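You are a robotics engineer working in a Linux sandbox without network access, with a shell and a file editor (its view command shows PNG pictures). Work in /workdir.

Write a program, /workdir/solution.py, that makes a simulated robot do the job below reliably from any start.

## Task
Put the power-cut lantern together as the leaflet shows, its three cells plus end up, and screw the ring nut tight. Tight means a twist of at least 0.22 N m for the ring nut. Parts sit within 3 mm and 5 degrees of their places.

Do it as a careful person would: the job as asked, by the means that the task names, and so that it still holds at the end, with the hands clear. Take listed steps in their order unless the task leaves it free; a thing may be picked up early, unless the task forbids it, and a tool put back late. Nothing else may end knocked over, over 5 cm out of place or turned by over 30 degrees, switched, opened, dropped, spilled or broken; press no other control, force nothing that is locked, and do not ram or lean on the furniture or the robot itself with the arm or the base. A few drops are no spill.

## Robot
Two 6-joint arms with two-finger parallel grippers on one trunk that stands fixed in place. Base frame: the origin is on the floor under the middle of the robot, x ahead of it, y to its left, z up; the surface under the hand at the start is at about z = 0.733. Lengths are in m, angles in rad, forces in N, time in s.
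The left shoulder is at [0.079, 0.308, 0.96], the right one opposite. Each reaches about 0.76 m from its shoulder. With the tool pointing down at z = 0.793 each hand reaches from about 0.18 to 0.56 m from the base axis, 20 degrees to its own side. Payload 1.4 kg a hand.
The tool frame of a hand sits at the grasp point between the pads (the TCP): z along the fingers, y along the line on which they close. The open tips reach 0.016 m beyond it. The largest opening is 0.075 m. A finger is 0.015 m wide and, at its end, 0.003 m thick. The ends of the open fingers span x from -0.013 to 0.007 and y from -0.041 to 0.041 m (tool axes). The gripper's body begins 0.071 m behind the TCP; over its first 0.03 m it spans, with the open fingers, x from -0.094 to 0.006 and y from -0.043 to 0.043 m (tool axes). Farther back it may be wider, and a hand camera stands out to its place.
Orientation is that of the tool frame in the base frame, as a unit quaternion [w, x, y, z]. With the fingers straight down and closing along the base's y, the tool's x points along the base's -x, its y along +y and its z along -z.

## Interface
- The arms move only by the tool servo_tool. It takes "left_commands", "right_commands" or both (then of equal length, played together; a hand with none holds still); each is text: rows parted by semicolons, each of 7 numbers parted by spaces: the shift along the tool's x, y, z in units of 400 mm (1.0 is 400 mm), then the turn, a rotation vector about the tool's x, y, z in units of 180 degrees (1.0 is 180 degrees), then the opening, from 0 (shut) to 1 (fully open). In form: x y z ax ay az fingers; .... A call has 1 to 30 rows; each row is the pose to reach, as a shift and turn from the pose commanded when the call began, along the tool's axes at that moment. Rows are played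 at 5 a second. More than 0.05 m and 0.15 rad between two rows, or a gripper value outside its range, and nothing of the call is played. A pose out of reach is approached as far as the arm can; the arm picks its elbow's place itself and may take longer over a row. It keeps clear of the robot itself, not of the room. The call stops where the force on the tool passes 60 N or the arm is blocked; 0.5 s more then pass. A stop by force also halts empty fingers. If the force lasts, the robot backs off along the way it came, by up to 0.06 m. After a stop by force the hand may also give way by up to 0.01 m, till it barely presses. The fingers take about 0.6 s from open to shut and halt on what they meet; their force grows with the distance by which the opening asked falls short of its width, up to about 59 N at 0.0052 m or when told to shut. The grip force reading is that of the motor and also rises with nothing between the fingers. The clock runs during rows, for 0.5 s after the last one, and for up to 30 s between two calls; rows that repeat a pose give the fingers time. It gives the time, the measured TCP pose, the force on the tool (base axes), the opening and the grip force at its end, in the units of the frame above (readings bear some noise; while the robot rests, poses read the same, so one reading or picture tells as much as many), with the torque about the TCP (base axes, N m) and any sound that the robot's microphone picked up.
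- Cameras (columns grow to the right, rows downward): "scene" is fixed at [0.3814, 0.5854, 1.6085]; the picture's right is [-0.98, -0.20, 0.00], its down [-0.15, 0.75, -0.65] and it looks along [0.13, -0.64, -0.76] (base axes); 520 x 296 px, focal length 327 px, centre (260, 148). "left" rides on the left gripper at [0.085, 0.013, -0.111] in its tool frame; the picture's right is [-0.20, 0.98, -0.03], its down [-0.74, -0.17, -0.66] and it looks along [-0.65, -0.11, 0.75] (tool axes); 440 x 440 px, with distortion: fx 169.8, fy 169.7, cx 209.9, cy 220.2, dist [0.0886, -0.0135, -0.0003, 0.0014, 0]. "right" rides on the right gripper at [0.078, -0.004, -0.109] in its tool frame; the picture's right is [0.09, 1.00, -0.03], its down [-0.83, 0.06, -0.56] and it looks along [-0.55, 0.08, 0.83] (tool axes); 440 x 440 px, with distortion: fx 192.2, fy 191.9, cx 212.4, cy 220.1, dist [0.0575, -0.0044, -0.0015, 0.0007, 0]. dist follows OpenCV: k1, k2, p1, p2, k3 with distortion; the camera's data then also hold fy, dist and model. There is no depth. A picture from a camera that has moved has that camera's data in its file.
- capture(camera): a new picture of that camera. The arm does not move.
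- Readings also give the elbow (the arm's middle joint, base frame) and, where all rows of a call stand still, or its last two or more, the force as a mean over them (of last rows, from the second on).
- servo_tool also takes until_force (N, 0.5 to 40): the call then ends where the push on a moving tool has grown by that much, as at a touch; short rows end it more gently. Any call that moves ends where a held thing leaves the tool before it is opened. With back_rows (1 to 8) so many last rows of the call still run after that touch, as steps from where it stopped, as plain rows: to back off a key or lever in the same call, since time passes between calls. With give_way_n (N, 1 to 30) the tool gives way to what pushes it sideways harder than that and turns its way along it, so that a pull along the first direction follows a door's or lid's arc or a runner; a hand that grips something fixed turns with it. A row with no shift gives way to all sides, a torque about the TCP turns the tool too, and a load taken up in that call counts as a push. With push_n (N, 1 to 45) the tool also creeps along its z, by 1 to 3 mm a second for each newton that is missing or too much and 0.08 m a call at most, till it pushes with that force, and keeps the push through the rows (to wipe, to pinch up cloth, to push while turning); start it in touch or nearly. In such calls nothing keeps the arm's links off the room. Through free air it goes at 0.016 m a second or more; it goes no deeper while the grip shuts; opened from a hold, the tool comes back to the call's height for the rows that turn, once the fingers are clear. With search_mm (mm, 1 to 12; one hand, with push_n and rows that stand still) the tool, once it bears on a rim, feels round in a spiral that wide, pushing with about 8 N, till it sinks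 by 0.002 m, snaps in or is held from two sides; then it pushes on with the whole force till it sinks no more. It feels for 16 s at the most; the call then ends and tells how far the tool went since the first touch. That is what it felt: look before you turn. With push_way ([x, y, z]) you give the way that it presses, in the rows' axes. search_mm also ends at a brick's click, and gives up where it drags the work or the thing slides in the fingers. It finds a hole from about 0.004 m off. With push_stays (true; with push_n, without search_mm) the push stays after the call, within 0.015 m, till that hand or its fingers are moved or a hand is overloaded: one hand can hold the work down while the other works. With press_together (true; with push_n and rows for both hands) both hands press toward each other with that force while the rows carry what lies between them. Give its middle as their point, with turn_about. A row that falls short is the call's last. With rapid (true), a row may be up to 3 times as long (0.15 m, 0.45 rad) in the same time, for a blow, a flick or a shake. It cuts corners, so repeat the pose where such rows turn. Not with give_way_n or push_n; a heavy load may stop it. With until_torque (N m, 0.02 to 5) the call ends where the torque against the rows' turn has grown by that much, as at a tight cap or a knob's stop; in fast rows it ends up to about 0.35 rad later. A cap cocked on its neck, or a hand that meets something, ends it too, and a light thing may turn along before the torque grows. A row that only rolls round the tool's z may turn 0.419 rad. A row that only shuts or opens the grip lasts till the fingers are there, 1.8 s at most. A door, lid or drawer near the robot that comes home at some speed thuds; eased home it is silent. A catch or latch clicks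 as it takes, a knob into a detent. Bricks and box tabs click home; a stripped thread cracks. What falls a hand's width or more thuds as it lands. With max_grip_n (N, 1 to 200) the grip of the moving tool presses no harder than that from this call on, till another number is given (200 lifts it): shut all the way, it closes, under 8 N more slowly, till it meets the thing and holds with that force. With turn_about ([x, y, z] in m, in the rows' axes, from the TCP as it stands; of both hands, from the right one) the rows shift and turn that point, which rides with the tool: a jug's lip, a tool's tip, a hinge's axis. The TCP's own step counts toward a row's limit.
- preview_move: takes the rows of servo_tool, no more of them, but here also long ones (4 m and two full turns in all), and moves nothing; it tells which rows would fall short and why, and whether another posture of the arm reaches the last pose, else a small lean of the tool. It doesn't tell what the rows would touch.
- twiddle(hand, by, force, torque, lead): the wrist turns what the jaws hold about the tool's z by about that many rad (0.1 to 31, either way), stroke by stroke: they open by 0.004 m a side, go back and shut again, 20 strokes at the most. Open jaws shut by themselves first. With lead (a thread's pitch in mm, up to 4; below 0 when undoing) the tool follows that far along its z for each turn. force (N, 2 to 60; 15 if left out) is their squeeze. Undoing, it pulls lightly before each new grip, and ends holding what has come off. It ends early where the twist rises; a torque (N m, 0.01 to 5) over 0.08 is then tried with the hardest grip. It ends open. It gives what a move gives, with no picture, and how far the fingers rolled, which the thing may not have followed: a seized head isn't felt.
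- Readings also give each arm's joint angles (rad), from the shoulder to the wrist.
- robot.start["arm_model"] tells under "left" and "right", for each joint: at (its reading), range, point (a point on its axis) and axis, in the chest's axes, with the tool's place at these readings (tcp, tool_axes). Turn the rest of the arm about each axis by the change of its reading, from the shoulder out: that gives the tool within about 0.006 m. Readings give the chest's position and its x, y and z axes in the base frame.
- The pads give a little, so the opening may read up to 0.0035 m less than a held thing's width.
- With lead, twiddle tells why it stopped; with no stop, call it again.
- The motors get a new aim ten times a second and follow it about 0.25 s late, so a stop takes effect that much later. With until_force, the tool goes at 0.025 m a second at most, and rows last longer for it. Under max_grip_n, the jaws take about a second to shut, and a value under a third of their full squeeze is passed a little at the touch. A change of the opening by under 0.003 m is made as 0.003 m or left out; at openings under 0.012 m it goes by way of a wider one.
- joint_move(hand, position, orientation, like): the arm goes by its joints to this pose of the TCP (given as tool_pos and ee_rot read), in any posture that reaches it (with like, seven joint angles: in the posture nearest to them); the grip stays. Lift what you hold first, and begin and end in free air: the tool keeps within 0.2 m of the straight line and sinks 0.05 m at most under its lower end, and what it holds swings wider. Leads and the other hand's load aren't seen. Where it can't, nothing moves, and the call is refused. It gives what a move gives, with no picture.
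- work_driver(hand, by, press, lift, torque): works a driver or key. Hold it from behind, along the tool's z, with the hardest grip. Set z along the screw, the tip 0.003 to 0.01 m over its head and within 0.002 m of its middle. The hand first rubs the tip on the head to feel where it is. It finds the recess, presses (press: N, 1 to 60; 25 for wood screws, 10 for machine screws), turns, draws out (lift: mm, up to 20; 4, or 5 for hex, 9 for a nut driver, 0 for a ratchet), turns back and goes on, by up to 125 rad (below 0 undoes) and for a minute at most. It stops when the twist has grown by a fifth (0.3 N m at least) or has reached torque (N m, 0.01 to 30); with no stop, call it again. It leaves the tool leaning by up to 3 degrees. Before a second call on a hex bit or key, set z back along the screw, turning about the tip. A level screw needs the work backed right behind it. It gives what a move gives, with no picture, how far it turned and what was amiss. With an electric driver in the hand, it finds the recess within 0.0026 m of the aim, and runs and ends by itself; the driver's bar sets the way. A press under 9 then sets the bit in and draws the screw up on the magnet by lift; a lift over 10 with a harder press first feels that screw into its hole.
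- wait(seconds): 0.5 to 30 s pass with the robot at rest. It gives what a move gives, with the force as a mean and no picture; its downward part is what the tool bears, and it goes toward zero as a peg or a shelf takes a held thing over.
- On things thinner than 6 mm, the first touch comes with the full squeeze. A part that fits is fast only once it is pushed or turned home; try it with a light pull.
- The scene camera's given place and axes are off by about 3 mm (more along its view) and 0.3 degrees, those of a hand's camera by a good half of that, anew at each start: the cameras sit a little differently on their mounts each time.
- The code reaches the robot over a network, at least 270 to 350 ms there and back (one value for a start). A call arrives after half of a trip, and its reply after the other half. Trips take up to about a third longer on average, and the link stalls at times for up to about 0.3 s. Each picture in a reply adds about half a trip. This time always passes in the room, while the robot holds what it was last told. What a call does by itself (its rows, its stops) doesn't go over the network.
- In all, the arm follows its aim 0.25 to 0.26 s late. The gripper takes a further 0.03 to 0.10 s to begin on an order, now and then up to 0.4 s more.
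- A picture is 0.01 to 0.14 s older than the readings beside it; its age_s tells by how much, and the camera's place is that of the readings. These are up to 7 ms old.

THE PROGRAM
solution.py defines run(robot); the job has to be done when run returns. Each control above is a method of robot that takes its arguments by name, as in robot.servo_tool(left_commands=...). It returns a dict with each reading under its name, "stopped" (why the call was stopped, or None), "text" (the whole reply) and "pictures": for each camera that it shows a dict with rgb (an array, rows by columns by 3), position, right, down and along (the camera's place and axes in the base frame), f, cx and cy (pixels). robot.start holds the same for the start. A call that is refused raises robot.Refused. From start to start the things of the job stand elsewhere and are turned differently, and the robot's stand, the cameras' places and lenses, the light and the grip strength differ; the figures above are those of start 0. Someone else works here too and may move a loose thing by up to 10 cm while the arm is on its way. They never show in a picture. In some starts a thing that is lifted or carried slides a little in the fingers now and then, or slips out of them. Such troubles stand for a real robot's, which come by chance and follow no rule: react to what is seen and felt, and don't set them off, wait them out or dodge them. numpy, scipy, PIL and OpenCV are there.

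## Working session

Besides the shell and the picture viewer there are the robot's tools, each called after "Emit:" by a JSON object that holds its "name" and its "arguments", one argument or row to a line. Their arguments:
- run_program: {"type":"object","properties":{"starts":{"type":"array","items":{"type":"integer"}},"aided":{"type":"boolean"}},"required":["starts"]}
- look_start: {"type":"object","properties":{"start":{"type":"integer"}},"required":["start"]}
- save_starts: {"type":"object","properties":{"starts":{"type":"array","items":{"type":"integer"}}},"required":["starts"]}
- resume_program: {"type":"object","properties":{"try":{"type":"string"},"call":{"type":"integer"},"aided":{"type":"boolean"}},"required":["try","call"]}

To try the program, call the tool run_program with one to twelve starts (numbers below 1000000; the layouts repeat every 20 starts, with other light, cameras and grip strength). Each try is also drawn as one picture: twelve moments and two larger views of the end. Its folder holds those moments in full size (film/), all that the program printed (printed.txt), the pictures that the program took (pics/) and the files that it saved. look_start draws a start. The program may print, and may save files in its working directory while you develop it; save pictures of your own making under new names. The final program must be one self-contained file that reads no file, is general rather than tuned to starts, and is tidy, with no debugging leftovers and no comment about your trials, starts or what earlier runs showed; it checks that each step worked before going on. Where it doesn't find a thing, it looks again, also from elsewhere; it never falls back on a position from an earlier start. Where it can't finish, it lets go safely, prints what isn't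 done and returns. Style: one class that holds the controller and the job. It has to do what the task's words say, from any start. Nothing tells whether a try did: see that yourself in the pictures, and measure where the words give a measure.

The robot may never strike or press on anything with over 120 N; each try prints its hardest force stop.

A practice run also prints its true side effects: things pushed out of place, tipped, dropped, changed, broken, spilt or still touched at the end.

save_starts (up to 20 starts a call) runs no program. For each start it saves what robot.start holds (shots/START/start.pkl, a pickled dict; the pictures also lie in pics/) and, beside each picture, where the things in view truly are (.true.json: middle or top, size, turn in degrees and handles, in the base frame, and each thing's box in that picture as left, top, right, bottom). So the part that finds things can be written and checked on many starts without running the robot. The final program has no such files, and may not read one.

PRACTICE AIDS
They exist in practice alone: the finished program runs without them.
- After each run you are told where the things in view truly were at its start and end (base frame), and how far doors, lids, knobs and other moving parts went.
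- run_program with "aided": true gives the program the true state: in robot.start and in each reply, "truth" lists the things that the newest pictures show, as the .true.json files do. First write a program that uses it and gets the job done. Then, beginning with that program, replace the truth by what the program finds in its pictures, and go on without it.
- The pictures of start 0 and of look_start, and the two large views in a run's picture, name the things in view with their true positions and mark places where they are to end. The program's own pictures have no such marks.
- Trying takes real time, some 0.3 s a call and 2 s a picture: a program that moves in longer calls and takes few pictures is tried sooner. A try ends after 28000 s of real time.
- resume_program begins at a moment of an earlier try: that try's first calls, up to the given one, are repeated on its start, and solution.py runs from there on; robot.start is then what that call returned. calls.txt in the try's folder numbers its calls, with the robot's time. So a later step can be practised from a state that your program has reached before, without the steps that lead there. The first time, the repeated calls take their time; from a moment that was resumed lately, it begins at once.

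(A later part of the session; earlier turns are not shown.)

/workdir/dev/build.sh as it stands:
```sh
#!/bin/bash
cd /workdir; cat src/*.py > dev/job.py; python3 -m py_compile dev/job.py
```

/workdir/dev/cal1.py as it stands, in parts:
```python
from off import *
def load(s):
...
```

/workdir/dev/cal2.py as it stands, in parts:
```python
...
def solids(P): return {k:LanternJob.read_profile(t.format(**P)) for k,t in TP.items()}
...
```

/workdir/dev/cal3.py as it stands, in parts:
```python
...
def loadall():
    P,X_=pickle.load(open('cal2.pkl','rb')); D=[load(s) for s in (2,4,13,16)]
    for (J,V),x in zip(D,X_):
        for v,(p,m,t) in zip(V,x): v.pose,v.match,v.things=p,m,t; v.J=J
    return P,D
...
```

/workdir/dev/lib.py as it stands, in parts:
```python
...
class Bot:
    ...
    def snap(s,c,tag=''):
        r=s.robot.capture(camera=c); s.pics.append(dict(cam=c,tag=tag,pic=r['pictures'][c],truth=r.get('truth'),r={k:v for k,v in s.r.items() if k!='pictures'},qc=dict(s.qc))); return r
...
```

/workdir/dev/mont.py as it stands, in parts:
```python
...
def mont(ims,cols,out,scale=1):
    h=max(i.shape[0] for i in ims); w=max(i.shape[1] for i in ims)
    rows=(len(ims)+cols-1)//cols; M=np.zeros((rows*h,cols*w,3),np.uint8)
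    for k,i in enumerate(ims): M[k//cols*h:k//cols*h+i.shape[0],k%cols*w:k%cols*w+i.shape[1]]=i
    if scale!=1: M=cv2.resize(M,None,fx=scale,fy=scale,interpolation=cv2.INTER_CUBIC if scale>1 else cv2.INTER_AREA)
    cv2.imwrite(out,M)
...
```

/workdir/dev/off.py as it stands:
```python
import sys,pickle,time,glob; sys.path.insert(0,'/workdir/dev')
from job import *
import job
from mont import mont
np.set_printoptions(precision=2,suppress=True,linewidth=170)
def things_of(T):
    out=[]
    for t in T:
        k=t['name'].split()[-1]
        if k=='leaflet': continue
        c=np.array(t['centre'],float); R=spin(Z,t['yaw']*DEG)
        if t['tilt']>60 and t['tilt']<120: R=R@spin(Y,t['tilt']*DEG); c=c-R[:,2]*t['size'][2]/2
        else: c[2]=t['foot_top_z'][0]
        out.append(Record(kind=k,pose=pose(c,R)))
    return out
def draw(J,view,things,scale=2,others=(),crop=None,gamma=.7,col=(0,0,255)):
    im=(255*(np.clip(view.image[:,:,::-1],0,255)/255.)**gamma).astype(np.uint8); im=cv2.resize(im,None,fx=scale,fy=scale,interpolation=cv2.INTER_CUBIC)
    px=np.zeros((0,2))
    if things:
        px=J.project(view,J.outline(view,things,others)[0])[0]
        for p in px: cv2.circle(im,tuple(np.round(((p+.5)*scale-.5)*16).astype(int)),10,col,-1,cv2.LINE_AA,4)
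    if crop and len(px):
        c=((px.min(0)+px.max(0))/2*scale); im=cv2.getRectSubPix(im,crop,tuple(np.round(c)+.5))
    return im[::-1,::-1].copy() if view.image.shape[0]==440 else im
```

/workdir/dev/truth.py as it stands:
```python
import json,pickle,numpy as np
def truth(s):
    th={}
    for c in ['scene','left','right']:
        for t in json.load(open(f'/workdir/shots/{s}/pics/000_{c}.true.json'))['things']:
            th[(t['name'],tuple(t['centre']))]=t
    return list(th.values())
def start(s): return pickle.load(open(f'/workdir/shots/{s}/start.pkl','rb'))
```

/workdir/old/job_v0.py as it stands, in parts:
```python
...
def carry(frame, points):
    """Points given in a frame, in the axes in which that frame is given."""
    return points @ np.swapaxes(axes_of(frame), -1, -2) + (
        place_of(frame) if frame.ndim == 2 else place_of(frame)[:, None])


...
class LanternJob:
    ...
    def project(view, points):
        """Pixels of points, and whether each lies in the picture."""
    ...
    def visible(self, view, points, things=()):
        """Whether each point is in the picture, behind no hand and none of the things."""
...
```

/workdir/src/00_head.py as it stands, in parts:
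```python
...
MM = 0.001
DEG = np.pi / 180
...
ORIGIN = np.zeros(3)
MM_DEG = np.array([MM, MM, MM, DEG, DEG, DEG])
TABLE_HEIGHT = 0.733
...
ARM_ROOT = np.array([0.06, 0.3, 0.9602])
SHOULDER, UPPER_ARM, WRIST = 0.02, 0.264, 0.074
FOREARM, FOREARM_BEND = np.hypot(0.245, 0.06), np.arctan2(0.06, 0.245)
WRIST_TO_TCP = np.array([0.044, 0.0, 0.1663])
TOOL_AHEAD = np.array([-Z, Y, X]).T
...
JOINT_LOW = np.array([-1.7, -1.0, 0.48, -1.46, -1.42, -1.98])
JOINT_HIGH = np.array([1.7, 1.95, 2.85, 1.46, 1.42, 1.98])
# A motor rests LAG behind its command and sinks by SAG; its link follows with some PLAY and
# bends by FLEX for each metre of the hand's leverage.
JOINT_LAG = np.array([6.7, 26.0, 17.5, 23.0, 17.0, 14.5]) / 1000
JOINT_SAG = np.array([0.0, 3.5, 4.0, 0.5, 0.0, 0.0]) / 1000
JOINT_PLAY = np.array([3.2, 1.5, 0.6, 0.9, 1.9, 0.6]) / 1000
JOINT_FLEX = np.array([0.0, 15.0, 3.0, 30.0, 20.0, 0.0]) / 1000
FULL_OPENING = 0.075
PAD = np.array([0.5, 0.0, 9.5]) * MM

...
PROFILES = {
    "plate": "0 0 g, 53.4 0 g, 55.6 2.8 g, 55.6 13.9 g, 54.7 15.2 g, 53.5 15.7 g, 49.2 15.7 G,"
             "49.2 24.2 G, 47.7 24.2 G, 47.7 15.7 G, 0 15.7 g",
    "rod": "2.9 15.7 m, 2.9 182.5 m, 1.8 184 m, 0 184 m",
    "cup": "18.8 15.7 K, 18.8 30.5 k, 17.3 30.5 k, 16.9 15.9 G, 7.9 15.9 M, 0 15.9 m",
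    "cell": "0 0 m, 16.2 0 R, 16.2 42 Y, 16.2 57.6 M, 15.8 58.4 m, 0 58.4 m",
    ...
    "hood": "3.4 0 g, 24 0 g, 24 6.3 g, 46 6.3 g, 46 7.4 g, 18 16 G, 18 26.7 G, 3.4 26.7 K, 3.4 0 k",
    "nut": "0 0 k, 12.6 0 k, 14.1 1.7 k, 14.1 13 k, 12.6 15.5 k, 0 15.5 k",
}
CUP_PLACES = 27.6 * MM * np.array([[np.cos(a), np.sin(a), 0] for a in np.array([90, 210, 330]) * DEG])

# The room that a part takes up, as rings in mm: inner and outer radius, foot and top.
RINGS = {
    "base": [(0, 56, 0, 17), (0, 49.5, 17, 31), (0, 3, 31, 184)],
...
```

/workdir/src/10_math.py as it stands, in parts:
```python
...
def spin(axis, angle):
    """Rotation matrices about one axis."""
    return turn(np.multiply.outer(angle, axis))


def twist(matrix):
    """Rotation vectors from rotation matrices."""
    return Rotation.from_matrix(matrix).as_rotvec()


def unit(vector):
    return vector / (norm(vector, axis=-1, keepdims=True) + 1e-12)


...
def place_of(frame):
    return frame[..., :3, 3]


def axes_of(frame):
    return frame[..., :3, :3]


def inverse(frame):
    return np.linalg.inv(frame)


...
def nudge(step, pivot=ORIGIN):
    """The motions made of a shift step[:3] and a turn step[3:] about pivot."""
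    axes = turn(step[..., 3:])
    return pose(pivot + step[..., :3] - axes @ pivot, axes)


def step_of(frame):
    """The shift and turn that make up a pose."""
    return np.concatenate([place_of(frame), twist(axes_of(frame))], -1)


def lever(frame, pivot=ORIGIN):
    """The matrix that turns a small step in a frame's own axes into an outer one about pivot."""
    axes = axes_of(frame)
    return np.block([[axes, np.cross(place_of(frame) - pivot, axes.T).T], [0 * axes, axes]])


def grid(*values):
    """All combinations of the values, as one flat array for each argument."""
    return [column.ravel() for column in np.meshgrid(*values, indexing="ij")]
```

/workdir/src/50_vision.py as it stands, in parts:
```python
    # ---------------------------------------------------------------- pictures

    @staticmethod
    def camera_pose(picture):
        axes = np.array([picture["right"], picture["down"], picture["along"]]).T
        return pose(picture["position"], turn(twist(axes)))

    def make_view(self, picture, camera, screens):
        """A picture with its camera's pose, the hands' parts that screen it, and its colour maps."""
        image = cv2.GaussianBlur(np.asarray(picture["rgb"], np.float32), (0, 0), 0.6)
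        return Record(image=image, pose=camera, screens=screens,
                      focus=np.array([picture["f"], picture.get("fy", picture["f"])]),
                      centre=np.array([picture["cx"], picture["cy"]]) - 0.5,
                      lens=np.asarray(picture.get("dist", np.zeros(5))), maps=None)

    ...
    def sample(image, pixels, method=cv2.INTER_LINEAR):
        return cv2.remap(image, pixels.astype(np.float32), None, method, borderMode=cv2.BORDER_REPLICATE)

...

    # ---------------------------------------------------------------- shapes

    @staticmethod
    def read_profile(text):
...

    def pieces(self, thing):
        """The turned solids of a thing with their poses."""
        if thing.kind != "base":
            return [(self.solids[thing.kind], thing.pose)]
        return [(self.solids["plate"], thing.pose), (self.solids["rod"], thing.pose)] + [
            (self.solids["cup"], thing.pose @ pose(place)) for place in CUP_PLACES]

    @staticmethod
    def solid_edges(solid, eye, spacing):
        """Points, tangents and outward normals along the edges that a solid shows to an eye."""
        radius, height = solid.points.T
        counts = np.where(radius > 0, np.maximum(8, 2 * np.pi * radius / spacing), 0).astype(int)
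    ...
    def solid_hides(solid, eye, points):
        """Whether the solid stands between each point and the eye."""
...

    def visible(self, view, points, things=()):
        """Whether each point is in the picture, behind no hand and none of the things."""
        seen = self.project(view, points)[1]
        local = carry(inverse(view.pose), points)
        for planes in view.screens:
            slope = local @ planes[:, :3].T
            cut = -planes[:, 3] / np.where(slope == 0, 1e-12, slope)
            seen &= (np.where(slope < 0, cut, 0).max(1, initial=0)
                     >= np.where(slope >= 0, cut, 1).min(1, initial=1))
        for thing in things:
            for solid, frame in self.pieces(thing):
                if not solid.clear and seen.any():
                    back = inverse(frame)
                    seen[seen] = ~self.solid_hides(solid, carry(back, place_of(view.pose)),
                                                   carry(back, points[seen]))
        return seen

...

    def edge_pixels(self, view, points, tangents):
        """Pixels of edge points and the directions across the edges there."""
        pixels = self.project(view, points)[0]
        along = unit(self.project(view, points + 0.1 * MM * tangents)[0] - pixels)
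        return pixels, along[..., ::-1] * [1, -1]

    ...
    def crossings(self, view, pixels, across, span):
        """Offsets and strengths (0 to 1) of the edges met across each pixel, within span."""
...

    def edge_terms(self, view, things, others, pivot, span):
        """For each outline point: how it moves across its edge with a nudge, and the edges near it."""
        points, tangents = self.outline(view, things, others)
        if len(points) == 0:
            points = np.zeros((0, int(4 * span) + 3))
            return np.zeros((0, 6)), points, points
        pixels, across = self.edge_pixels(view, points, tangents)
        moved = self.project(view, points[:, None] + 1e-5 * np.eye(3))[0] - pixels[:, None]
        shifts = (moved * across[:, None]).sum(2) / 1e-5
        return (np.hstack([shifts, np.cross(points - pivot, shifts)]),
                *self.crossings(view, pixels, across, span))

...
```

```bash
cd /workdir; python3 - <<'EOF'
s=open('/workdir/src/00_head.py').read()
s=s.replace('''# bends by FLEX for each metre of the hand's leverage.''','''# droops by up to FLEX as the hand's leverage on it grows past FLEX_LEVER.''')
s=s.replace('''JOINT_FLEX = np.array([0.0, 15.0, 3.0, 30.0, 20.0, 0.0]) / 1000
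''','''JOINT_FLEX = np.array([0.0, 15.0, 3.0, 4.5, 1.3, 0.0]) / 1000
FLEX_LEVER = np.array([1.0, 1.0, 1.0, 0.015, 0.015, 1.0])
HAND_MIDDLE = np.array([-0.03, 0.0, -0.1])
''')
open('/workdir/src/00_head.py','w').write(s)
EOF
cat > src/20_init.py <<'EOF'
class LanternJob:
    """The controller of both arms and the job that it does.

    A step that goes wrong raises RuntimeError; the job then looks again and tries anew.
    """

    def __init__(self, robot):
        self.robot, self.reply = robot, robot.start
        self.solids = {name: self.read_profile(text) for name, text in PROFILES.items()}
        self.random = np.random.default_rng(0)
        self.frames, self.doubt = [], np.zeros((0, 0))
        self.arms, self.things, self.views, self.sketches = [], [], [], {}
        self.base = self.area = self.room = None
        self.table = self.add_frame(None, pose(TABLE_HEIGHT * Z), [0, 0, 8, 0, 0, 0])
        self.scene = self.add_frame(None, self.camera_pose(robot.start["pictures"]["scene"]),
                                    [3, 3, 5, 0.3, 0.3, 0.3], name="scene")
        self.add_arm("left", 1)
        self.add_arm("right", -1)

    def add_arm(self, name, side):
        """An arm is a chain of frames: root, joints, hand and camera, each with its own error."""
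        arm = Record(name=name, side=side, origin=ARM_ROOT * [1, side, 1], opening=FULL_OPENING,
                     offsets=np.zeros(6), way=np.zeros(6))
        arm.angles = arm.motors = arm.command = self.read_joints(arm)
        mount = inverse(self.read_pose(arm)) @ self.camera_pose(self.reply["pictures"][name])
        arm.root = self.add_frame(None, pose(arm.origin), [15, 6, 8, 0.4, 0.8, 0])
        arm.joints = self.add_frame(arm.root, np.eye(4), [10, 10, 10, 3.5, 2, 3.5])
        arm.hand = self.add_frame(arm.joints, np.eye(4), [2, 2, 2, 0.2, 0.2, 0.2])
        arm.camera = self.add_frame(arm.hand, mount, [1.7, 1.7, 2, 0.2, 0.2, 0.2], name=name)
        self.arms.append(arm)
        self.refresh()
        place = place_of(arm.hand.pose)
        self.learn(self.slopes(arm.hand, place)[:3], place_of(self.read_pose(arm)) - place, 6 * MM)

    def other(self, arm):
        return self.arms[arm is self.arms[0]]

    def load(self, arm):
        """The thing that an arm holds, if any."""
        return next((thing for thing in self.things if thing.parent is arm.hand), None)

    # ---------------------------------------------------------------- the filter

    def add_frame(self, parent, local, doubt, **more):
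        """A frame that rides on its parent, with six slots in the filter; doubt is in mm and degrees."""
        frame = Record(slots=slice(len(self.doubt), len(self.doubt) + 6), parent=parent, local=local,
                       pose=local, gears=np.eye(6), **more)
        self.frames.append(frame)
        self.doubt = block_diag(self.doubt, np.diag((doubt * MM_DEG) ** 2))
        return frame

    def attach(self, frame, parent, where, doubt, pivot=ORIGIN):
        """Hang a frame on a parent at a pose in the room, and forget what was known of it."""
        frame.parent, frame.local = parent, inverse(parent.pose) @ where
        self.refresh()
        self.doubt[frame.slots] = self.doubt[:, frame.slots] = 0
        self.loosen(frame, doubt, pivot)

    def loosen(self, frame, doubt, pivot=ORIGIN):
        """Allow for a frame having moved; doubt is in its own axes or, on the table, in the room's."""
        spread = lever(pose(pivot)) * doubt * MM_DEG
        if frame.parent is self.table:
            spread = np.c_[lever(pose(pivot, axes_of(frame.pose).T)) * doubt * MM_DEG, spread[:, 5]]
        self.doubt[frame.slots, frame.slots] += spread @ spread.T

    def refresh(self):
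        """Work out the pose of every frame in the room."""
        for arm in self.arms:
            joints = arm.angles + self.bend(arm, arm.angles)
            arm.joints.local = self.chain(joints)[0]
            arm.joints.gears = lever(pose(ORIGIN, axes_of(arm.joints.local).T)) @ self.jacobian(joints)
        for frame in self.frames:
            frame.pose, parent = frame.local, frame.parent
            while parent:
                frame.pose, parent = parent.local @ frame.pose, parent.parent

    def slopes(self, frame, pivot):
        """How a frame shifts and turns about pivot with each slot of the filter."""
        slopes = np.zeros((6, len(self.doubt)))
        while frame:
            slopes[:, frame.slots] = lever(frame.pose, pivot) @ frame.gears
            frame = frame.parent
        return slopes

    def correct(self, change):
        """Move every frame by its share of a change of the filter's state."""
        for frame in self.frames:
            frame.local = frame.local @ nudge(change[frame.slots])
        for arm in self.arms:
            arm.offsets = arm.offsets + change[arm.joints.slots]
        self.refresh()

    def learn(self, slopes, misses, noise):
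        """The Kalman update for measurements that differ by misses from what was expected."""
        shared = slopes @ self.doubt
        gain = np.linalg.solve(shared @ slopes.T + noise ** 2 * np.eye(len(misses)), shared).T
        self.doubt = self.doubt - gain @ shared
        self.correct(gain @ misses)

    def spread(self, frame, observer, pivot):
        """The covariance of a frame's shift and turn about pivot against another frame."""
        slopes = self.slopes(frame, pivot) - self.slopes(observer, pivot)
        return slopes @ self.doubt @ slopes.T

EOF
cat > src/30_kin.py <<'EOF'
    # ---------------------------------------------------------------- kinematics

    @staticmethod
    def chain(joints):
        """From the arm's root: the tool's pose, and the places and axes of the six joints."""
        swing, shoulder, elbow, pitch, yaw, roll = np.asarray(joints).T
        slope = shoulder + elbow + pitch - np.pi / 2
        fore, zero = shoulder + elbow - FOREARM_BEND, 0 * swing
        out = np.cumsum([zero, SHOULDER + zero, UPPER_ARM * np.sin(shoulder),
                         FOREARM * np.sin(fore), WRIST * np.cos(slope), zero], 0)
        up = np.cumsum([zero, zero, UPPER_ARM * np.cos(shoulder),
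                        FOREARM * np.cos(fore), -WRIST * np.sin(slope), zero], 0)
        places = np.stack([out * np.cos(swing), out * np.sin(swing), up], -1)
        plane = spin(Z, swing) @ spin(Y, slope)
        axes = plane @ spin(Z, yaw) @ spin(X, roll) @ TOOL_AHEAD
        hinges = np.array([Z + places[0], plane @ Y, plane @ Y, plane @ Y, plane @ Z, axes @ Z])
        return pose(places[5] + axes @ WRIST_TO_TCP, axes), places, hinges

    @staticmethod
    def unchain(tool):
        """The joint angles for a pose from the arm's root; beyond reach, those of a straight arm."""
        centre = place_of(tool) - axes_of(tool) @ WRIST_TO_TCP
        swing = np.arctan2(centre[..., 1], centre[..., 0])
        rest = spin(Z, -swing) @ axes_of(tool) @ TOOL_AHEAD.T
        slope = (np.arctan2(-rest[..., 2, 0], rest[..., 0, 0]) + 2) % (2 * np.pi) - 2
        yaw = np.arcsin(np.clip(rest[..., 1, 0], -1, 1))
        roll = np.arctan2(-rest[..., 1, 2], rest[..., 1, 1])
        out = np.hypot(centre[..., 0], centre[..., 1]) - SHOULDER - WRIST * np.cos(slope)
        up = centre[..., 2] + WRIST * np.sin(slope)
        cosine = (out ** 2 + up ** 2 - UPPER_ARM ** 2 - FOREARM ** 2) / (2 * UPPER_ARM * FOREARM)
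        fold = np.arccos(np.clip(cosine, -1, 1))
        shoulder = np.arctan2(out, up) - np.arctan2(FOREARM * np.sin(fold),
                                                    UPPER_ARM + FOREARM * np.cos(fold))
        elbow = fold + FOREARM_BEND
        return np.stack([swing, shoulder, elbow, slope + np.pi / 2 - shoulder - elbow, yaw, roll], -1)

    def jacobian(self, joints, point=ORIGIN):
        """How a point of the tool shifts, and the tool turns, with each joint."""
        tool, places, hinges = self.chain(joints)
        shifts = np.cross(hinges, place_of(tool) + axes_of(tool) @ point - places)
        return np.moveaxis(np.concatenate([shifts, hinges], -1), 0, -1)

    def bend(self, arm, angles):
        """By how much the links truly stand off the angles that are read."""
        leverage = -self.jacobian(angles, HAND_MIDDLE)[..., 2, :]
        return arm.offsets + JOINT_FLEX * np.tanh(leverage / FLEX_LEVER)

    def hand_at(self, arm, angles):
        """The true pose of the tool at these angles."""
        return arm.root.pose @ self.chain(angles + self.bend(arm, angles))[0] @ arm.hand.local

    def solve(self, arm, tools):
        """The angles that truly bring the tool to these poses, and how far inside their limits they are."""
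        joints = self.unchain(inverse(arm.root.pose) @ tools @ inverse(arm.hand.local))
        angles = joints - self.bend(arm, joints - arm.offsets)
        plain = self.unchain(pose(-arm.origin) @ tools)
        lowest, highest = np.minimum.reduce([angles, joints, plain]), np.maximum(angles, plain)
        return angles, np.minimum(lowest - JOINT_LOW, JOINT_HIGH - highest).min(-1)

    def read_pose(self, arm):
        w, x, y, z = self.reply[arm.name + "_ee_rot"]
        return pose(self.reply[arm.name + "_tool_pos"], Rotation.from_quat([x, y, z, w]).as_matrix())

    def read_joints(self, arm):
        """The motors' angles as read, sharpened by the finer reading of the tool's pose."""
        swing, shoulder, _, elbow, pitch, yaw, roll = self.reply[arm.name + "_joint angles"]
        joints = np.array([-arm.side * swing, shoulder, elbow, pitch,
                           arm.side * (yaw - np.pi / 2), -arm.side * roll])
        read, tool = self.read_pose(arm), pose(arm.origin) @ self.chain(joints)[0]
        weight = np.array([10, 10, 10, 1, 1, 1])
        miss = weight * np.r_[place_of(read) - place_of(tool), twist(axes_of(read) @ axes_of(tool).T)]
        slopes = weight[:, None] * self.jacobian(joints)
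        return joints + np.linalg.solve(slopes.T @ slopes + np.eye(6), slopes.T @ miss)

    def width(self, arm):
        return self.reply[arm.name + "_width"]

EOF
cat > src/35_motion.py <<'EOF'
    # ---------------------------------------------------------------- moving

    def play(self, arm, commands, **options):
        """Send joint commands to the servo as rows, and take in the readings."""
        for part in np.array_split(commands, (len(commands) + 29) // 30):
            steps = step_of(inverse(self.chain(arm.command)[0]) @ self.chain(part)[0])
            rows = np.c_[steps[:, :3] / 0.4, steps[:, 3:] / np.pi,
                         np.full(len(part), arm.opening / FULL_OPENING)]
            text = ";".join(" ".join(f"{value:.7f}" for value in row) for row in rows)
            self.reply = self.robot.servo_tool(**{arm.name + "_commands": text}, **options)
            arm.command = self.read_joints(arm) if self.reply["stopped"] else part[-1]
            for each in self.arms:
                self.track(each)
            self.refresh()
            if self.reply["stopped"]:
                raise RuntimeError(f"the {arm.name} arm was stopped: {self.reply['stopped']}")

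    def track(self, arm):
        """Follow the motors' readings; the farther they went, the less the hand's last error counts."""
        motors = self.read_joints(arm)
        moved, arm.motors = motors - arm.motors, motors
        arm.angles = np.clip(arm.angles, motors - JOINT_PLAY, motors + JOINT_PLAY)
        kept = np.exp(-norm(moved) / 1.5)
        arm.hand.local = nudge(kept * step_of(arm.hand.local))
        self.doubt[arm.hand.slots] *= kept
        self.doubt[:, arm.hand.slots] *= kept
        wander = 1 + 0.2 * norm(place_of(arm.root.pose) - arm.origin) / MM
        self.loosen(arm.hand, np.sqrt(1 - kept ** 2) * np.array([wander] * 3 + [0.25] * 3))

    def follow(self, arm, path, push=0.0, **options):
        """Lead the links along a path of angles, one row each, ahead by what friction and play take."""
        at, lead = arm.angles, arm.command - arm.angles
        commands = [arm.command]
        for target in path:
            moves, way = np.abs(target - at) > 2e-4, np.sign(target - at)
            fresh = moves & ((way != arm.way) | (np.abs(target - arm.angles) > 0.1))
            lead = np.where(fresh, JOINT_SAG * -1 + way * (JOINT_LAG + JOINT_PLAY), lead)
            if len(commands) == 1 and fresh.any():
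                commands += [0.55 * arm.command + 0.45 * (at + lead), 0.05 * arm.command + 0.95 * (at + lead)]
            at, arm.way = np.where(moves, target, at), np.where(moves, way, arm.way)
            commands.append(at + lead)
        rows = [np.linspace(begin, end, int(self.length(begin, end) / 1.3) + 2)[1:]
                for begin, end in zip(commands, commands[1:] + commands[-1:])]
        arm.angles = at
        self.play(arm, np.vstack(rows), **options)

    def length(self, begin, end):
        """The way between two postures, in rows of an easy pace."""
        tools = self.chain(np.linspace(begin, end, 6))[0]
        steps = step_of(inverse(tools[:-1]) @ tools[1:])
        return 5 * max(norm(steps[:, :3], axis=1).max() / 0.035, norm(steps[:, 3:], axis=1).max() / 0.11)

    @staticmethod
    def eased(rows):
        """Shares of a way that begin and end gently, and are nowhere longer than one in rows."""
        shares = np.linspace(0, 1, int(1.3 * rows) + 4)[1:]
        return shares - 0.55 * np.sin(2 * np.pi * shares) / (2 * np.pi) - 0.25 * np.sin(4 * np.pi * shares) / (4 * np.pi)

    def swing(self, arm, angles):
        """Go straight to a posture, joint by joint alike."""
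        shares = self.eased(self.length(arm.angles, angles))
        self.follow(arm, arm.angles + np.outer(shares, angles - arm.angles))

    def slide(self, arm, tool, pace=0.015, **options):
        """Bring the tool to a pose along a straight line, by up to pace in a row."""
        step = step_of(inverse(arm.hand.pose) @ tool)
        shares = self.eased(max(norm(step[:3]) / pace, norm(step[3:]) / 0.1))
        path, slack = self.solve(arm, arm.hand.pose @ nudge(np.outer(shares, step)))
        if slack[-1] < -0.1:
            raise RuntimeError(f"a pose is beyond the {arm.name} arm's reach")
        self.follow(arm, path, **options)

    def set_fingers(self, arm, opening, force=200):
        arm.opening = opening
        self.play(arm, np.tile(arm.command, (2, 1)), max_grip_n=force)

EOF
sed -n 1,12p runs/010_start2/calls.txt | cut -c1-250; python3 - <<'EOF'
import pickle,numpy as np
d=pickle.load(open('/workdir/runs/010_start2/data.pkl','rb'))
print(d['log'][5]['r']['text']); print(d['log'][5]['r'].keys()); print(d['pics'][3]['truth'][:2])
EOF
```

```text
1 3.8 s servo_tool
2 7.4 s servo_tool
3 7.9 s capture
4 14.2 s servo_tool
5 14.6 s capture
6 21.2 s servo_tool
7 21.6 s capture
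8 28.7 s servo_tool
9 30.8 s servo_tool
10 31.2 s capture
11 35.2 s servo_tool
12 35.7 s capture
clock: 30.8
left_tool_pos: [0.4456, 0.0554, 0.9403]
left_ee_rot: [0.088, 0.469, 0.878, -0.048]
left_wrist_force: [-6.7, 3.9, -1.7]
left_moment: [-0.01, -0.03, 0.06]
left_width: 0.075
left_gripper_force: 0.0
left_joint angles: [0.574, 0.763, 0.0, 0.913, 1.281, 1.491, -0.4]
left_elbow: [0.2299, 0.1899, 1.1512]
right_tool_pos: [0.3605, -0.3583, 1.0525]
right_ee_rot: [0.225, -0.001, 0.974, -0.001]
right_wrist_force: [0.1, 0.4, -2.0]
right_moment: [0.02, 0.05, -0.06]
right_width: 0.075
right_gripper_force: 0.1
right_joint angles: [-0.213, -0.086, 0.0, 1.635, 1.147, 1.48, -0.195]
right_elbow: [0.058, -0.2992, 1.223]
left joints allow a turn about the tool's z of: [1.571, -2.443]
chest position: [0.0001, 0.0, 0.96]
chest axes: [[1.0, 0.0, 0.0], [0.0, 1.0, 0.0], [0.0, 0.0, 1.0]]
dict_keys(['stopped', 'text', 'clock', 'left_tool_pos', 'left_ee_rot', 'left_wrist_force', 'left_moment', 'left_width', 'left_gripper_force', 'left_joint angles', 'left_elbow', 'right_tool_pos', 'right_ee_rot', 'right_wrist_force', 'right_moment', 'right_width', 'right_gripper_force', 'right_joint angles', 'right_elbow', "left joints allow a turn about the tool's z of", 'chest position', 'chest axes', 'truth'])
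[{'name': 'lantern base', 'centre': [0.543, -0.037, 0.822], 'size': [0.112, 0.112, 0.184], 'yaw': 20.0, 'tilt': 0, 'foot_top_z': [0.73, 0.914]}, {'name': 'dry cell', 'centre': [0.447, 0.119, 0.76], 'size': [0.033, 0.033, 0.061], 'yaw': -84.0, 'tilt': 0, 'foot_top_z': [0.73, 0.791]}]
```

```bash
cd /workdir/dev; cp ../old/job_v0.py job0.py; sed 's/from job import/from job0 import/; s/^import job$//' off.py > off0.py; for f in cal1 cal5 cal10 t1 t2; do sed -i 's/from off import/from off0 import/' $f.py; done; sed -i 's/\bjob\./job0./g; s/^from off0 import \*/from off0 import *\nimport job0/' cal1.py cal2.py
cat > t3.py <<'EOF'
from cal3 import *
P,D=loadall(); ims=[]
C=sorted([(norm(place_of(t.pose)-place_of(v.pose)),id(v),id(t),v,t) for J,V in D for v in V if v.match>.4 for t in v.things if t.kind=='nut' and J.visible(v,place_of(t.pose)[None])[0]])[:24]
for d,_,_,v,t in C:
    c=v.J.project(v,carry(t.pose,np.array([[0,0,.019]])))[0][0]; im=cv2.getRectSubPix(np.array(v.e['pic']['rgb'])[:,:,::-1].copy(),(60,60),tuple(np.round(c)+.5))
    ims.append(cv2.resize((255*(im/255.)**.7).astype(np.uint8),None,fx=4,fy=4,interpolation=cv2.INTER_CUBIC)[::-1,::-1])
mont(ims,6,'/tmp/a.png'); print([x for x in C[0][3].e['truth'] if 'nut' in x['name']])
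EOF
python3 t3.py
```

```text
[{'name': 'ring nut', 'centre': [0.476, -0.047, 0.74], 'size': [0.028, 0.028, 0.038], 'yaw': 11.0, 'tilt': 90, 'foot_top_z': [0.726, 0.754]}]
```

View /tmp/a.png

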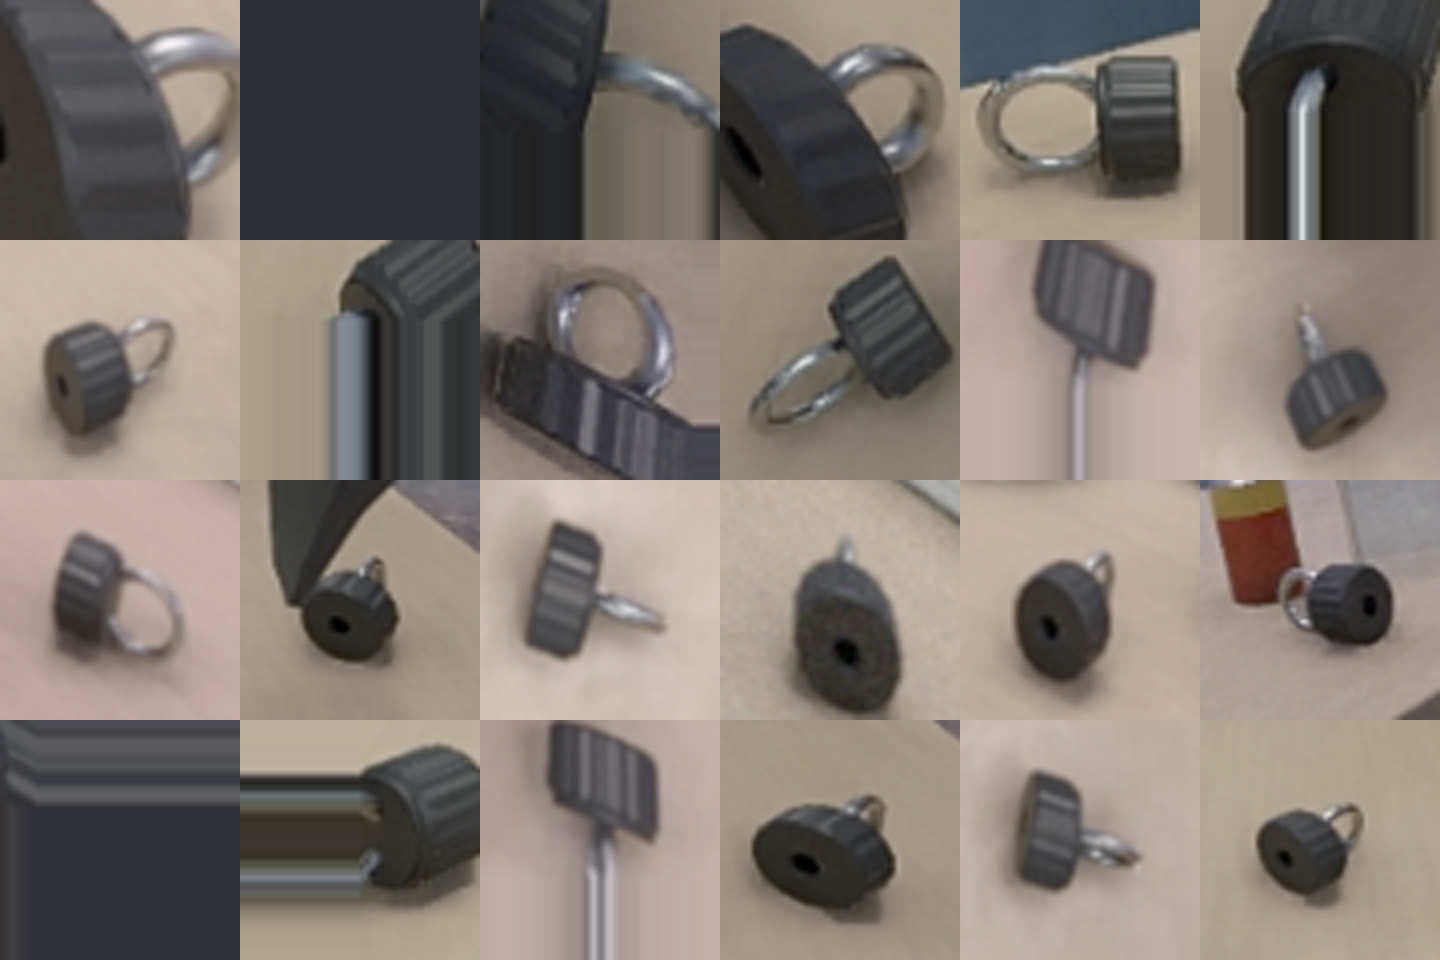

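```bash
cd /workdir; python3 - <<'EOF'
import re
s=open('src/00_head.py').read()
s=s.replace('''    "nut": "0 0 k, 12.6 0 k, 14.1 1.7 k, 14.1 13 k, 12.6 15.5 k, 0 15.5 k",
''','''    "nut": "0 0 k, 2.8 0 K, 12.6 0 k, 14.1 1.7 k, 14.1 13 k, 12.6 15.5 k, 0 15.5 k",
    "ring": "10.6 -1.6 m, 11.7 -1.1 m, 12.2 0 m, 11.7 1.1 m, 10.6 1.6 m, 9.5 1.1 m, 9 0 m, 9.5 -1.1 m,"
            "10.6 -1.6 m",
''')
s=s.replace('''
# The room that''','''RING_HEIGHT = 25.8 * MM

# The room that''')
open('src/00_head.py','w').write(s)
old=open('old/src_v0/50_vision.py').read()
def part(a,b): return old[old.index(a):old.index(b)]
shapes='''    # ---------------------------------------------------------------- shapes

'''+part('    @staticmethod\n    def read_profile','    def pieces')+'''    def pieces(self, thing):
        """The turned solids of a thing with their poses."""
        if thing.kind == "base":
            return [(self.solids["plate"], thing.pose), (self.solids["rod"], thing.pose)] + [
                (self.solids["cup"], thing.pose @ pose(place)) for place in CUP_PLACES]
        if thing.kind == "nut":
            return [(self.solids["nut"], thing.pose),
                    (self.solids["ring"], thing.pose @ pose(RING_HEIGHT * Z, spin(X, np.pi / 2)))]
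        return [(self.solids[thing.kind], thing.pose)]

'''+part('    @staticmethod\n    def solid_edges','    def visible')+'''    @staticmethod
    def hand_balls(width):
        """Centres and radii of balls that fill a hand with its fingers this far apart."""
        half, balls = width / MM / 2, []
        for z, radius in FINGER_SLICES:
            for x in np.linspace(7 - radius, radius - 6 - 0.85 * (16 - z), 4):
                balls += [(x, side * (half + radius), z, radius) for side in (-1, 1)]
        span = max(30, half + 12)
        balls += [(x, y, -74, 14) for x, y in zip(*grid(np.linspace(-81, -6, 5), np.linspace(-span, span, 6)))]
        balls += [(-44, 0, z, 33) for z in (-105, -130, -160)] + [(-85, 0, -166, 36)]
        balls += [(x, 0, -110, 9) for x in range(-5, 70, 14)]
        return np.array(balls) * MM

    def body_balls(self, arm, angles, width):
        """Centres (for each posture) and radii of balls that fill an arm, its hand and last its camera."""
        tool, places, _ = self.chain(angles + self.bend(arm, angles))
        camera = carry(arm.camera.local, -10 * MM * Z)
        balls = np.vstack([self.hand_balls(width), np.r_[camera, 26 * MM]])
        links = np.concatenate([np.linspace(places[2], places[3], 7), np.linspace(places[3], places[4], 3)[1:]])
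        centres = np.concatenate([carry(arm.root.pose, np.moveaxis(links, 0, -2)),
                                  carry(arm.root.pose @ tool @ arm.hand.local, balls[:, :3])], -2)
        return centres, np.r_[[42 * MM] * len(links), balls[:, 3]]

'''
open('src/40_shapes.py','w').write(shapes)
s=open('src/00_head.py').read()
s=s.replace('''PAD = np''','''FINGER_SLICES = [(14.5, 1.5), (11, 1.8), (7, 2.1), (2.5, 2.5), (-3, 3), (-9, 3.5), (-17, 5), (-28, 7), (-45, 11)]
PAD = np''')
open('src/00_head.py','w').write(s)
vis='''    # ---------------------------------------------------------------- pictures

'''+part('    @staticmethod\n    def camera_pose','    def make_view')+'''    def snap(self, camera):
        """A new picture with its camera's data and the balls of the arms that may stand in its way."""
        picture = self.robot.capture(camera=camera.name)["pictures"][camera.name]
        screens = []
        for arm in self.arms:
            centres, radii = self.body_balls(arm, arm.angles, self.width(arm))
            balls = np.c_[carry(inverse(camera.pose), centres), 1.2 * radii + 2 * MM]
            screens.append(balls[norm(balls[:, :3], axis=1) > 1.3 * balls[:, 3]])
        image = cv2.GaussianBlur(np.asarray(picture["rgb"], np.float32), (0, 0), 0.6)
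        return Record(camera=camera, pose=camera.pose, image=image, maps=self.make_maps(image),
                      screens=np.vstack(screens), lens=np.asarray(picture.get("dist", np.zeros(5))),
                      focus=np.array([picture["f"], picture.get("fy", picture["f"])]),
                      centre=np.array([picture["cx"], picture["cy"]]) - 0.5)

    @staticmethod
    def make_maps(image):
        """Per pixel: the edge's strength and doubled direction, and how well each colour suits it."""
        scale = 3 + 0.06 * image.mean(2, keepdims=True)
        dx, dy = (cv2.Sobel(image, cv2.CV_32F, a, 1 - a) / 8 / scale for a in (1, 0))
        power = 1 + (dx * dx + dy * dy).sum(2)
        red, green, blue = np.moveaxis(np.log(image + 6), 2, 0)
        return {"edges": np.dstack([(dx * dx - dy * dy).sum(2) / power, 2 * (dx * dy).sum(2) / power]),
                "g": np.clip(np.minimum(green - red - 0.1, green - blue) / 0.15, 0, 1),
                "r": np.clip(np.minimum(red - green - 0.4, red - blue - 0.7) / 0.2, 0, 1)}

'''+part('    @staticmethod\n    def project','    @staticmethod\n    def hand_blocks')+'''    @staticmethod
    def screened(points, balls):
        """Whether a ball stands between the origin and each point."""
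        along = np.clip(unit(points) @ balls[:, :3].T, 0, norm(points, axis=-1, keepdims=True))
        return ((balls[:, :3] ** 2).sum(1) + along * (along - 2 * unit(points) @ balls[:, :3].T)
                < balls[:, 3] ** 2).any(-1)

    def visible(self, view, points, things=()):
        """Whether each point is in the picture, behind no arm and none of the things."""
        seen = self.project(view, points)[1]
        seen[seen] = ~self.screened(carry(inverse(view.pose), points[seen]), view.screens)
        for thing in things:
            for solid, frame in self.pieces(thing):
                if not solid.clear and seen.any():
                    back = inverse(frame)
                    seen[seen] = ~self.solid_hides(solid, carry(back, place_of(view.pose)),
                                                   carry(back, points[seen]))
        return seen

    def outline(self, view, things, others=(), pitch=2.5):
        """Points, tangents and the things' numbers along their visible edges, about pitch pixels apart."""
        edges = [np.zeros((0, 10))]
        for number, thing in enumerate(things):
            for solid, frame in self.pieces(thing):
                eye = carry(inverse(frame), place_of(view.pose))
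                spacing = pitch * max(norm(eye - Z * solid.points[:, 1].mean()), 0.08) / view.focus[0]
                points, tangents, normals = self.solid_edges(solid, eye, spacing)
                edges.append(np.c_[carry(frame, points), tangents @ axes_of(frame).T,
                                   carry(frame, points + 0.15 * MM * normals), [number] * len(points)])
        edges = np.vstack(edges)
        edges = edges[self.visible(view, edges[:, 6:9], [*things, *others])]
        return edges[:, :3], edges[:, 3:6], edges[:, 9].astype(int)

'''+part('    def edge_pixels','    def edge_terms')+'''    def edge_slopes(self, view, things):
        """Pixels and cross directions of the things' edges, and how far they move with each slot."""
        points, tangents, owners = self.outline(view, things)
        pixels, across = self.edge_pixels(view, points, tangents)
        moved = self.project(view, points[:, None] + 1e-5 * np.eye(3))[0] - pixels[:, None]
        shifts = (moved * across[:, None]).sum(2) / 1e-5
        steps = np.hstack([shifts, np.cross(points, shifts)])
        slopes = -steps @ self.slopes(view.camera, ORIGIN)
        for number, thing in enumerate(things):
            slopes[owners == number] += steps[owners == number] @ self.slopes(thing, ORIGIN)
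        return pixels, across, slopes

    def fit(self, view, things):
        """Correct the filter till the things' outlines lie on the edges of the newest picture."""
        total, doubt = np.zeros(len(self.doubt)), self.doubt
        for span in (10, 5, 3, 2):
            pixels, across, slopes = self.edge_slopes(view, things)
            if len(pixels) == 0:
                break
            offsets, strengths = self.crossings(view, pixels, across, span)
            expected = np.sqrt(np.abs((slopes @ self.doubt * slopes).sum(1, keepdims=True)))
            change = 0 * total
            for blur in np.geomspace(span / 2, max(span / 6, 0.5), 6):
                blur = np.minimum(blur, 0.6 + 1.2 * expected)
                shares = strengths * np.exp(-0.5 * ((offsets - (slopes @ change)[:, None]) / blur) ** 2)
                weights = shares / (0.25 + shares.sum(1, keepdims=True)) / (2 * blur) ** 2
                stiffness = (slopes.T * weights.sum(1)) @ slopes
                doubt = np.linalg.solve(np.eye(len(total)) + self.doubt @ stiffness, self.doubt)
                change = doubt @ (slopes.T @ (weights * offsets).sum(1) + stiffness @ total) - total
            self.correct(change)
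            total, view.pose = total + change, view.camera.pose
        self.doubt = (doubt + doubt.T) / 2

'''
open('src/50_vision.py','w').write(vis)
EOF
cat > src/55_search.py <<'EOF'
    # ---------------------------------------------------------------- finding

    def faces(self, thing, eye, spacing):
        """Points on the faces of a thing that are turned to the eye, and their colours."""
        found, colours = [], []
        for solid, frame in self.pieces(thing):
            for start, end, normal, colour in zip(solid.points, solid.points[1:], solid.normals, solid.colours):
                order = np.arange(round(np.pi * (start[0] + end[0]) * norm(end - start) / spacing ** 2))
                radius, height = (start + np.outer((order + 0.5) / max(len(order), 1), end - start) + 0.2 * MM * normal).T
                out = np.c_[np.cos(2.4 * order), np.sin(2.4 * order), 0 * order]
                points = carry(frame, out * radius[:, None] + Z * height[:, None])
                normals = (out * normal[0] + Z * normal[1]) @ axes_of(frame).T
                found.append(points[(unit(eye - points) * normals).sum(1) > 0.25])
                colours += [colour] * len(found[-1])
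        return np.vstack(found), np.array(colours, str)

EOF
dev/build.sh; cd dev; cat > replay.py <<'EOF'
# offline replay of recorded pictures through the job's vision
from off import *
class Fake:
    def __init__(s,start): s.start=start; s.pics=dict(start['pictures'])
    def capture(s,camera): return {'pictures':{camera:s.pics[camera]}}
def feed(J,e):
    J.reply=e['r']; J.robot.pics[e['cam']]=e['pic']
    for a in J.arms: J.track(a)
    J.refresh(); return J.scene if e['cam']=='scene' else J.arms[e['cam']=='right'].camera
EOF
cat > t4.py <<'EOF'
from replay import *
from truth import *
X_=pickle.load(open('cal2.pkl','rb'))[1]; R={}
def add(J,v,th,tag):
    L=np.log(v.image+6); z0=min(t.pose[2,3] for t in th)
    for t in th:
        p,c=J.faces(t,place_of(v.pose),.005); ok=J.visible(v,p,th)
        a=np.arange(24)*15*DEG; ring=np.c_[t.pose[0,3]+.07*np.cos(a),t.pose[1,3]+.07*np.sin(a),z0+0*a]; ring=ring[J.visible(v,ring,th)]
        if len(ring)<8: continue
        bg=np.median(J.sample(L,J.project(v,ring)[0][None])[0],0); R.setdefault((tag,'table','t'),[]).append(np.r_[bg,bg])
        for k in set(c):
            m=ok&(c==k)
            if m.sum()>=6: R.setdefault((tag,t.kind,k),[]).append(np.r_[np.median(J.sample(L,J.project(v,p[m])[0][None])[0],0),bg])
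for s,x in zip((2,4,13,16),X_):
    d=pickle.load(open(f'/workdir/runs/010_start{s}/data.pkl','rb')); J=LanternJob(Fake(d['start']))
    for e,(p,m,t) in list(zip(d['pics'][1:],x))[::2]:
        v=J.snap(feed(J,e)); v.pose=p
        if m>.45: add(J,v,things_of(e['truth']),'hand')
for s in range(40):
    J=LanternJob(Fake(start(s))); add(J,J.snap(J.scene),things_of(truth(s)),'scene')
for k,a in sorted(R.items()):
    a=np.array(a); d=a[:,:3]-a[:,3:]; f=lambda x:'[%5.2f %5.2f %5.2f]'%tuple(np.percentile(x,[3,50,97]))
    print(' '.join(k).ljust(16),'%3d'%len(a),'L',f(a[:,:3].mean(1)),'r-g',f(a[:,0]-a[:,1]),'g-b',f(a[:,1]-a[:,2]),'| dL',f(d.mean(1)),'r-g',f(d[:,0]-d[:,1]),'g-b',f(d[:,1]-d[:,2]))
EOF
OMP_NUM_THREADS=1 python3 t4.py
```

```text
hand base g      100 L [ 3.65  3.87  4.17] r-g [-0.52 -0.42 -0.27] g-b [ 0.17  0.31  0.50] | dL [-1.28 -1.03 -0.81] r-g [-0.61 -0.51 -0.41] g-b [ 0.09  0.17  0.32]
hand base k      100 L [ 2.74  3.07  3.39] r-g [-0.37 -0.24 -0.09] g-b [-0.05  0.09  0.19] | dL [-2.12 -1.81 -1.62] r-g [-0.48 -0.34 -0.20] g-b [-0.13 -0.05  0.06]
hand base m       98 L [ 3.88  4.53  4.77] r-g [-0.18  0.02  0.12] g-b [-0.08  0.08  0.17] | dL [-1.08 -0.39 -0.21] r-g [-0.25 -0.09  0.00] g-b [-0.20 -0.05  0.04]
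hand cell m      150 L [ 4.45  4.77  5.46] r-g [-0.12 -0.02  0.06] g-b [-0.22 -0.12 -0.01] | dL [-0.46 -0.20  0.61] r-g [-0.21 -0.15 -0.08] g-b [-0.35 -0.23 -0.10]
hand cell r      177 L [ 3.64  3.96  4.28] r-g [ 0.46  0.72  0.99] g-b [ 0.16  0.41  0.82] | dL [-1.30 -1.02 -0.72] r-g [ 0.32  0.59  0.90] g-b [ 0.06  0.31  0.65]
hand cell y      172 L [ 4.09  4.38  4.65] r-g [ 0.16  0.21  0.26] g-b [ 0.37  0.72  1.32] | dL [-0.85 -0.57 -0.32] r-g [ 0.03  0.08  0.16] g-b [ 0.27  0.61  1.17]
hand globe c      49 L [ 4.63  4.75  4.91] r-g [-0.07  0.06  0.13] g-b [-0.08  0.07  0.15] | dL [-0.25 -0.14  0.01] r-g [-0.14 -0.06 -0.00] g-b [-0.17 -0.02  0.02]
hand hood g       78 L [ 4.04  4.43  4.61] r-g [-0.58 -0.49 -0.37] g-b [ 0.15  0.25  0.43] | dL [-0.77 -0.60 -0.35] r-g [-0.66 -0.61 -0.49] g-b [ 0.05  0.17  0.26]
hand housing g    63 L [ 3.78  3.96  4.19] r-g [-0.53 -0.38 -0.24] g-b [ 0.24  0.33  0.48] | dL [-1.07 -0.87 -0.72] r-g [-0.63 -0.52 -0.37] g-b [ 0.14  0.21  0.29]
hand nut k        74 L [ 3.35  3.91  4.31] r-g [-0.06  0.06  0.18] g-b [-0.09  0.02  0.17] | dL [-1.54 -1.02 -0.66] r-g [-0.14 -0.06  0.07] g-b [-0.21 -0.09  0.21]
hand nut m        32 L [ 4.25  4.65  4.88] r-g [ 0.04  0.08  0.15] g-b [ 0.00  0.09  0.15] | dL [-0.65 -0.28 -0.09] r-g [-0.06 -0.02  0.02] g-b [-0.07 -0.04  0.03]
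hand table t     663 L [ 4.66  4.94  5.14] r-g [ 0.06  0.11  0.19] g-b [ 0.05  0.12  0.18] | dL [ 0.00  0.00  0.00] r-g [ 0.00  0.00  0.00] g-b [ 0.00  0.00  0.00]
hand tower w      70 L [ 4.35  4.69  4.97] r-g [-0.00  0.07  0.11] g-b [-0.05  0.11  0.15] | dL [-0.50 -0.28  0.03] r-g [-0.11 -0.05 -0.01] g-b [-0.13 -0.01  0.07]
scene base g      40 L [ 3.45  3.90  4.23] r-g [-0.51 -0.36 -0.15] g-b [-0.08  0.29  0.42] | dL [-1.15 -0.90 -0.52] r-g [-0.58 -0.46 -0.26] g-b [-0.18  0.09  0.19]
scene base k      39 L [ 2.93  3.21  4.22] r-g [-0.46 -0.33 -0.09] g-b [ 0.01  0.23  0.34] | dL [-1.88 -1.55 -0.50] r-g [-0.56 -0.42 -0.20] g-b [-0.20  0.01  0.15]
scene base m      39 L [ 3.75  4.38  4.95] r-g [-0.24 -0.02  0.16] g-b [ 0.00  0.12  0.28] | dL [-0.95 -0.49  0.09] r-g [-0.31 -0.14  0.00] g-b [-0.23 -0.06  0.02]
scene cell m     104 L [ 4.33  4.80  5.49] r-g [-0.11  0.00  0.10] g-b [-0.17 -0.04  0.06] | dL [-0.46 -0.08  0.62] r-g [-0.19 -0.11 -0.05] g-b [-0.38 -0.23 -0.10]
scene cell r     106 L [ 3.62  3.97  4.33] r-g [ 0.32  0.59  0.95] g-b [ 0.02  0.33  0.73] | dL [-1.24 -0.88 -0.56] r-g [ 0.23  0.48  0.80] g-b [-0.14  0.15  0.52]
scene cell y     104 L [ 4.08  4.41  5.03] r-g [-0.01  0.18  0.44] g-b [ 0.04  0.29  0.74] | dL [-0.70 -0.43  0.27] r-g [-0.09  0.09  0.31] g-b [-0.19  0.14  0.56]
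scene globe c     39 L [ 4.46  4.70  4.92] r-g [-0.04  0.08  0.15] g-b [ 0.04  0.14  0.27] | dL [-0.22 -0.13 -0.01] r-g [-0.07 -0.04 -0.01] g-b [-0.11 -0.04  0.02]
scene hood g      37 L [ 4.09  4.29  4.52] r-g [-0.67 -0.47 -0.29] g-b [ 0.19  0.29  0.40] | dL [-0.80 -0.60 -0.41] r-g [-0.74 -0.57 -0.44] g-b [-0.07  0.10  0.22]
scene housing g   39 L [ 3.81  4.05  4.25] r-g [-0.58 -0.43 -0.25] g-b [ 0.20  0.33  0.43] | dL [-0.89 -0.71 -0.55] r-g [-0.65 -0.53 -0.40] g-b [ 0.00  0.14  0.24]
scene nut k       35 L [ 3.69  3.92  4.43] r-g [-0.03  0.09  0.19] g-b [-0.05  0.08  0.23] | dL [-1.23 -0.92 -0.62] r-g [-0.10 -0.03  0.02] g-b [-0.25 -0.10  0.04]
scene nut m       15 L [ 4.21  4.54  4.90] r-g [-0.04  0.08  0.13] g-b [ 0.04  0.12  0.29] | dL [-0.57 -0.27 -0.03] r-g [-0.06 -0.02 -0.00] g-b [-0.21 -0.07  0.02]
scene table t    342 L [ 4.55  4.83  5.10] r-g [ 0.00  0.11  0.20] g-b [ 0.05  0.19  0.36] | dL [ 0.00  0.00  0.00] r-g [ 0.00  0.00  0.00] g-b [ 0.00  0.00  0.00]
scene tower w     37 L [ 4.43  4.73  5.02] r-g [-0.04  0.08  0.17] g-b [-0.04  0.11  0.25] | dL [-0.31 -0.09  0.14] r-g [-0.11 -0.03  0.01] g-b [-0.17 -0.06  0.04]
```

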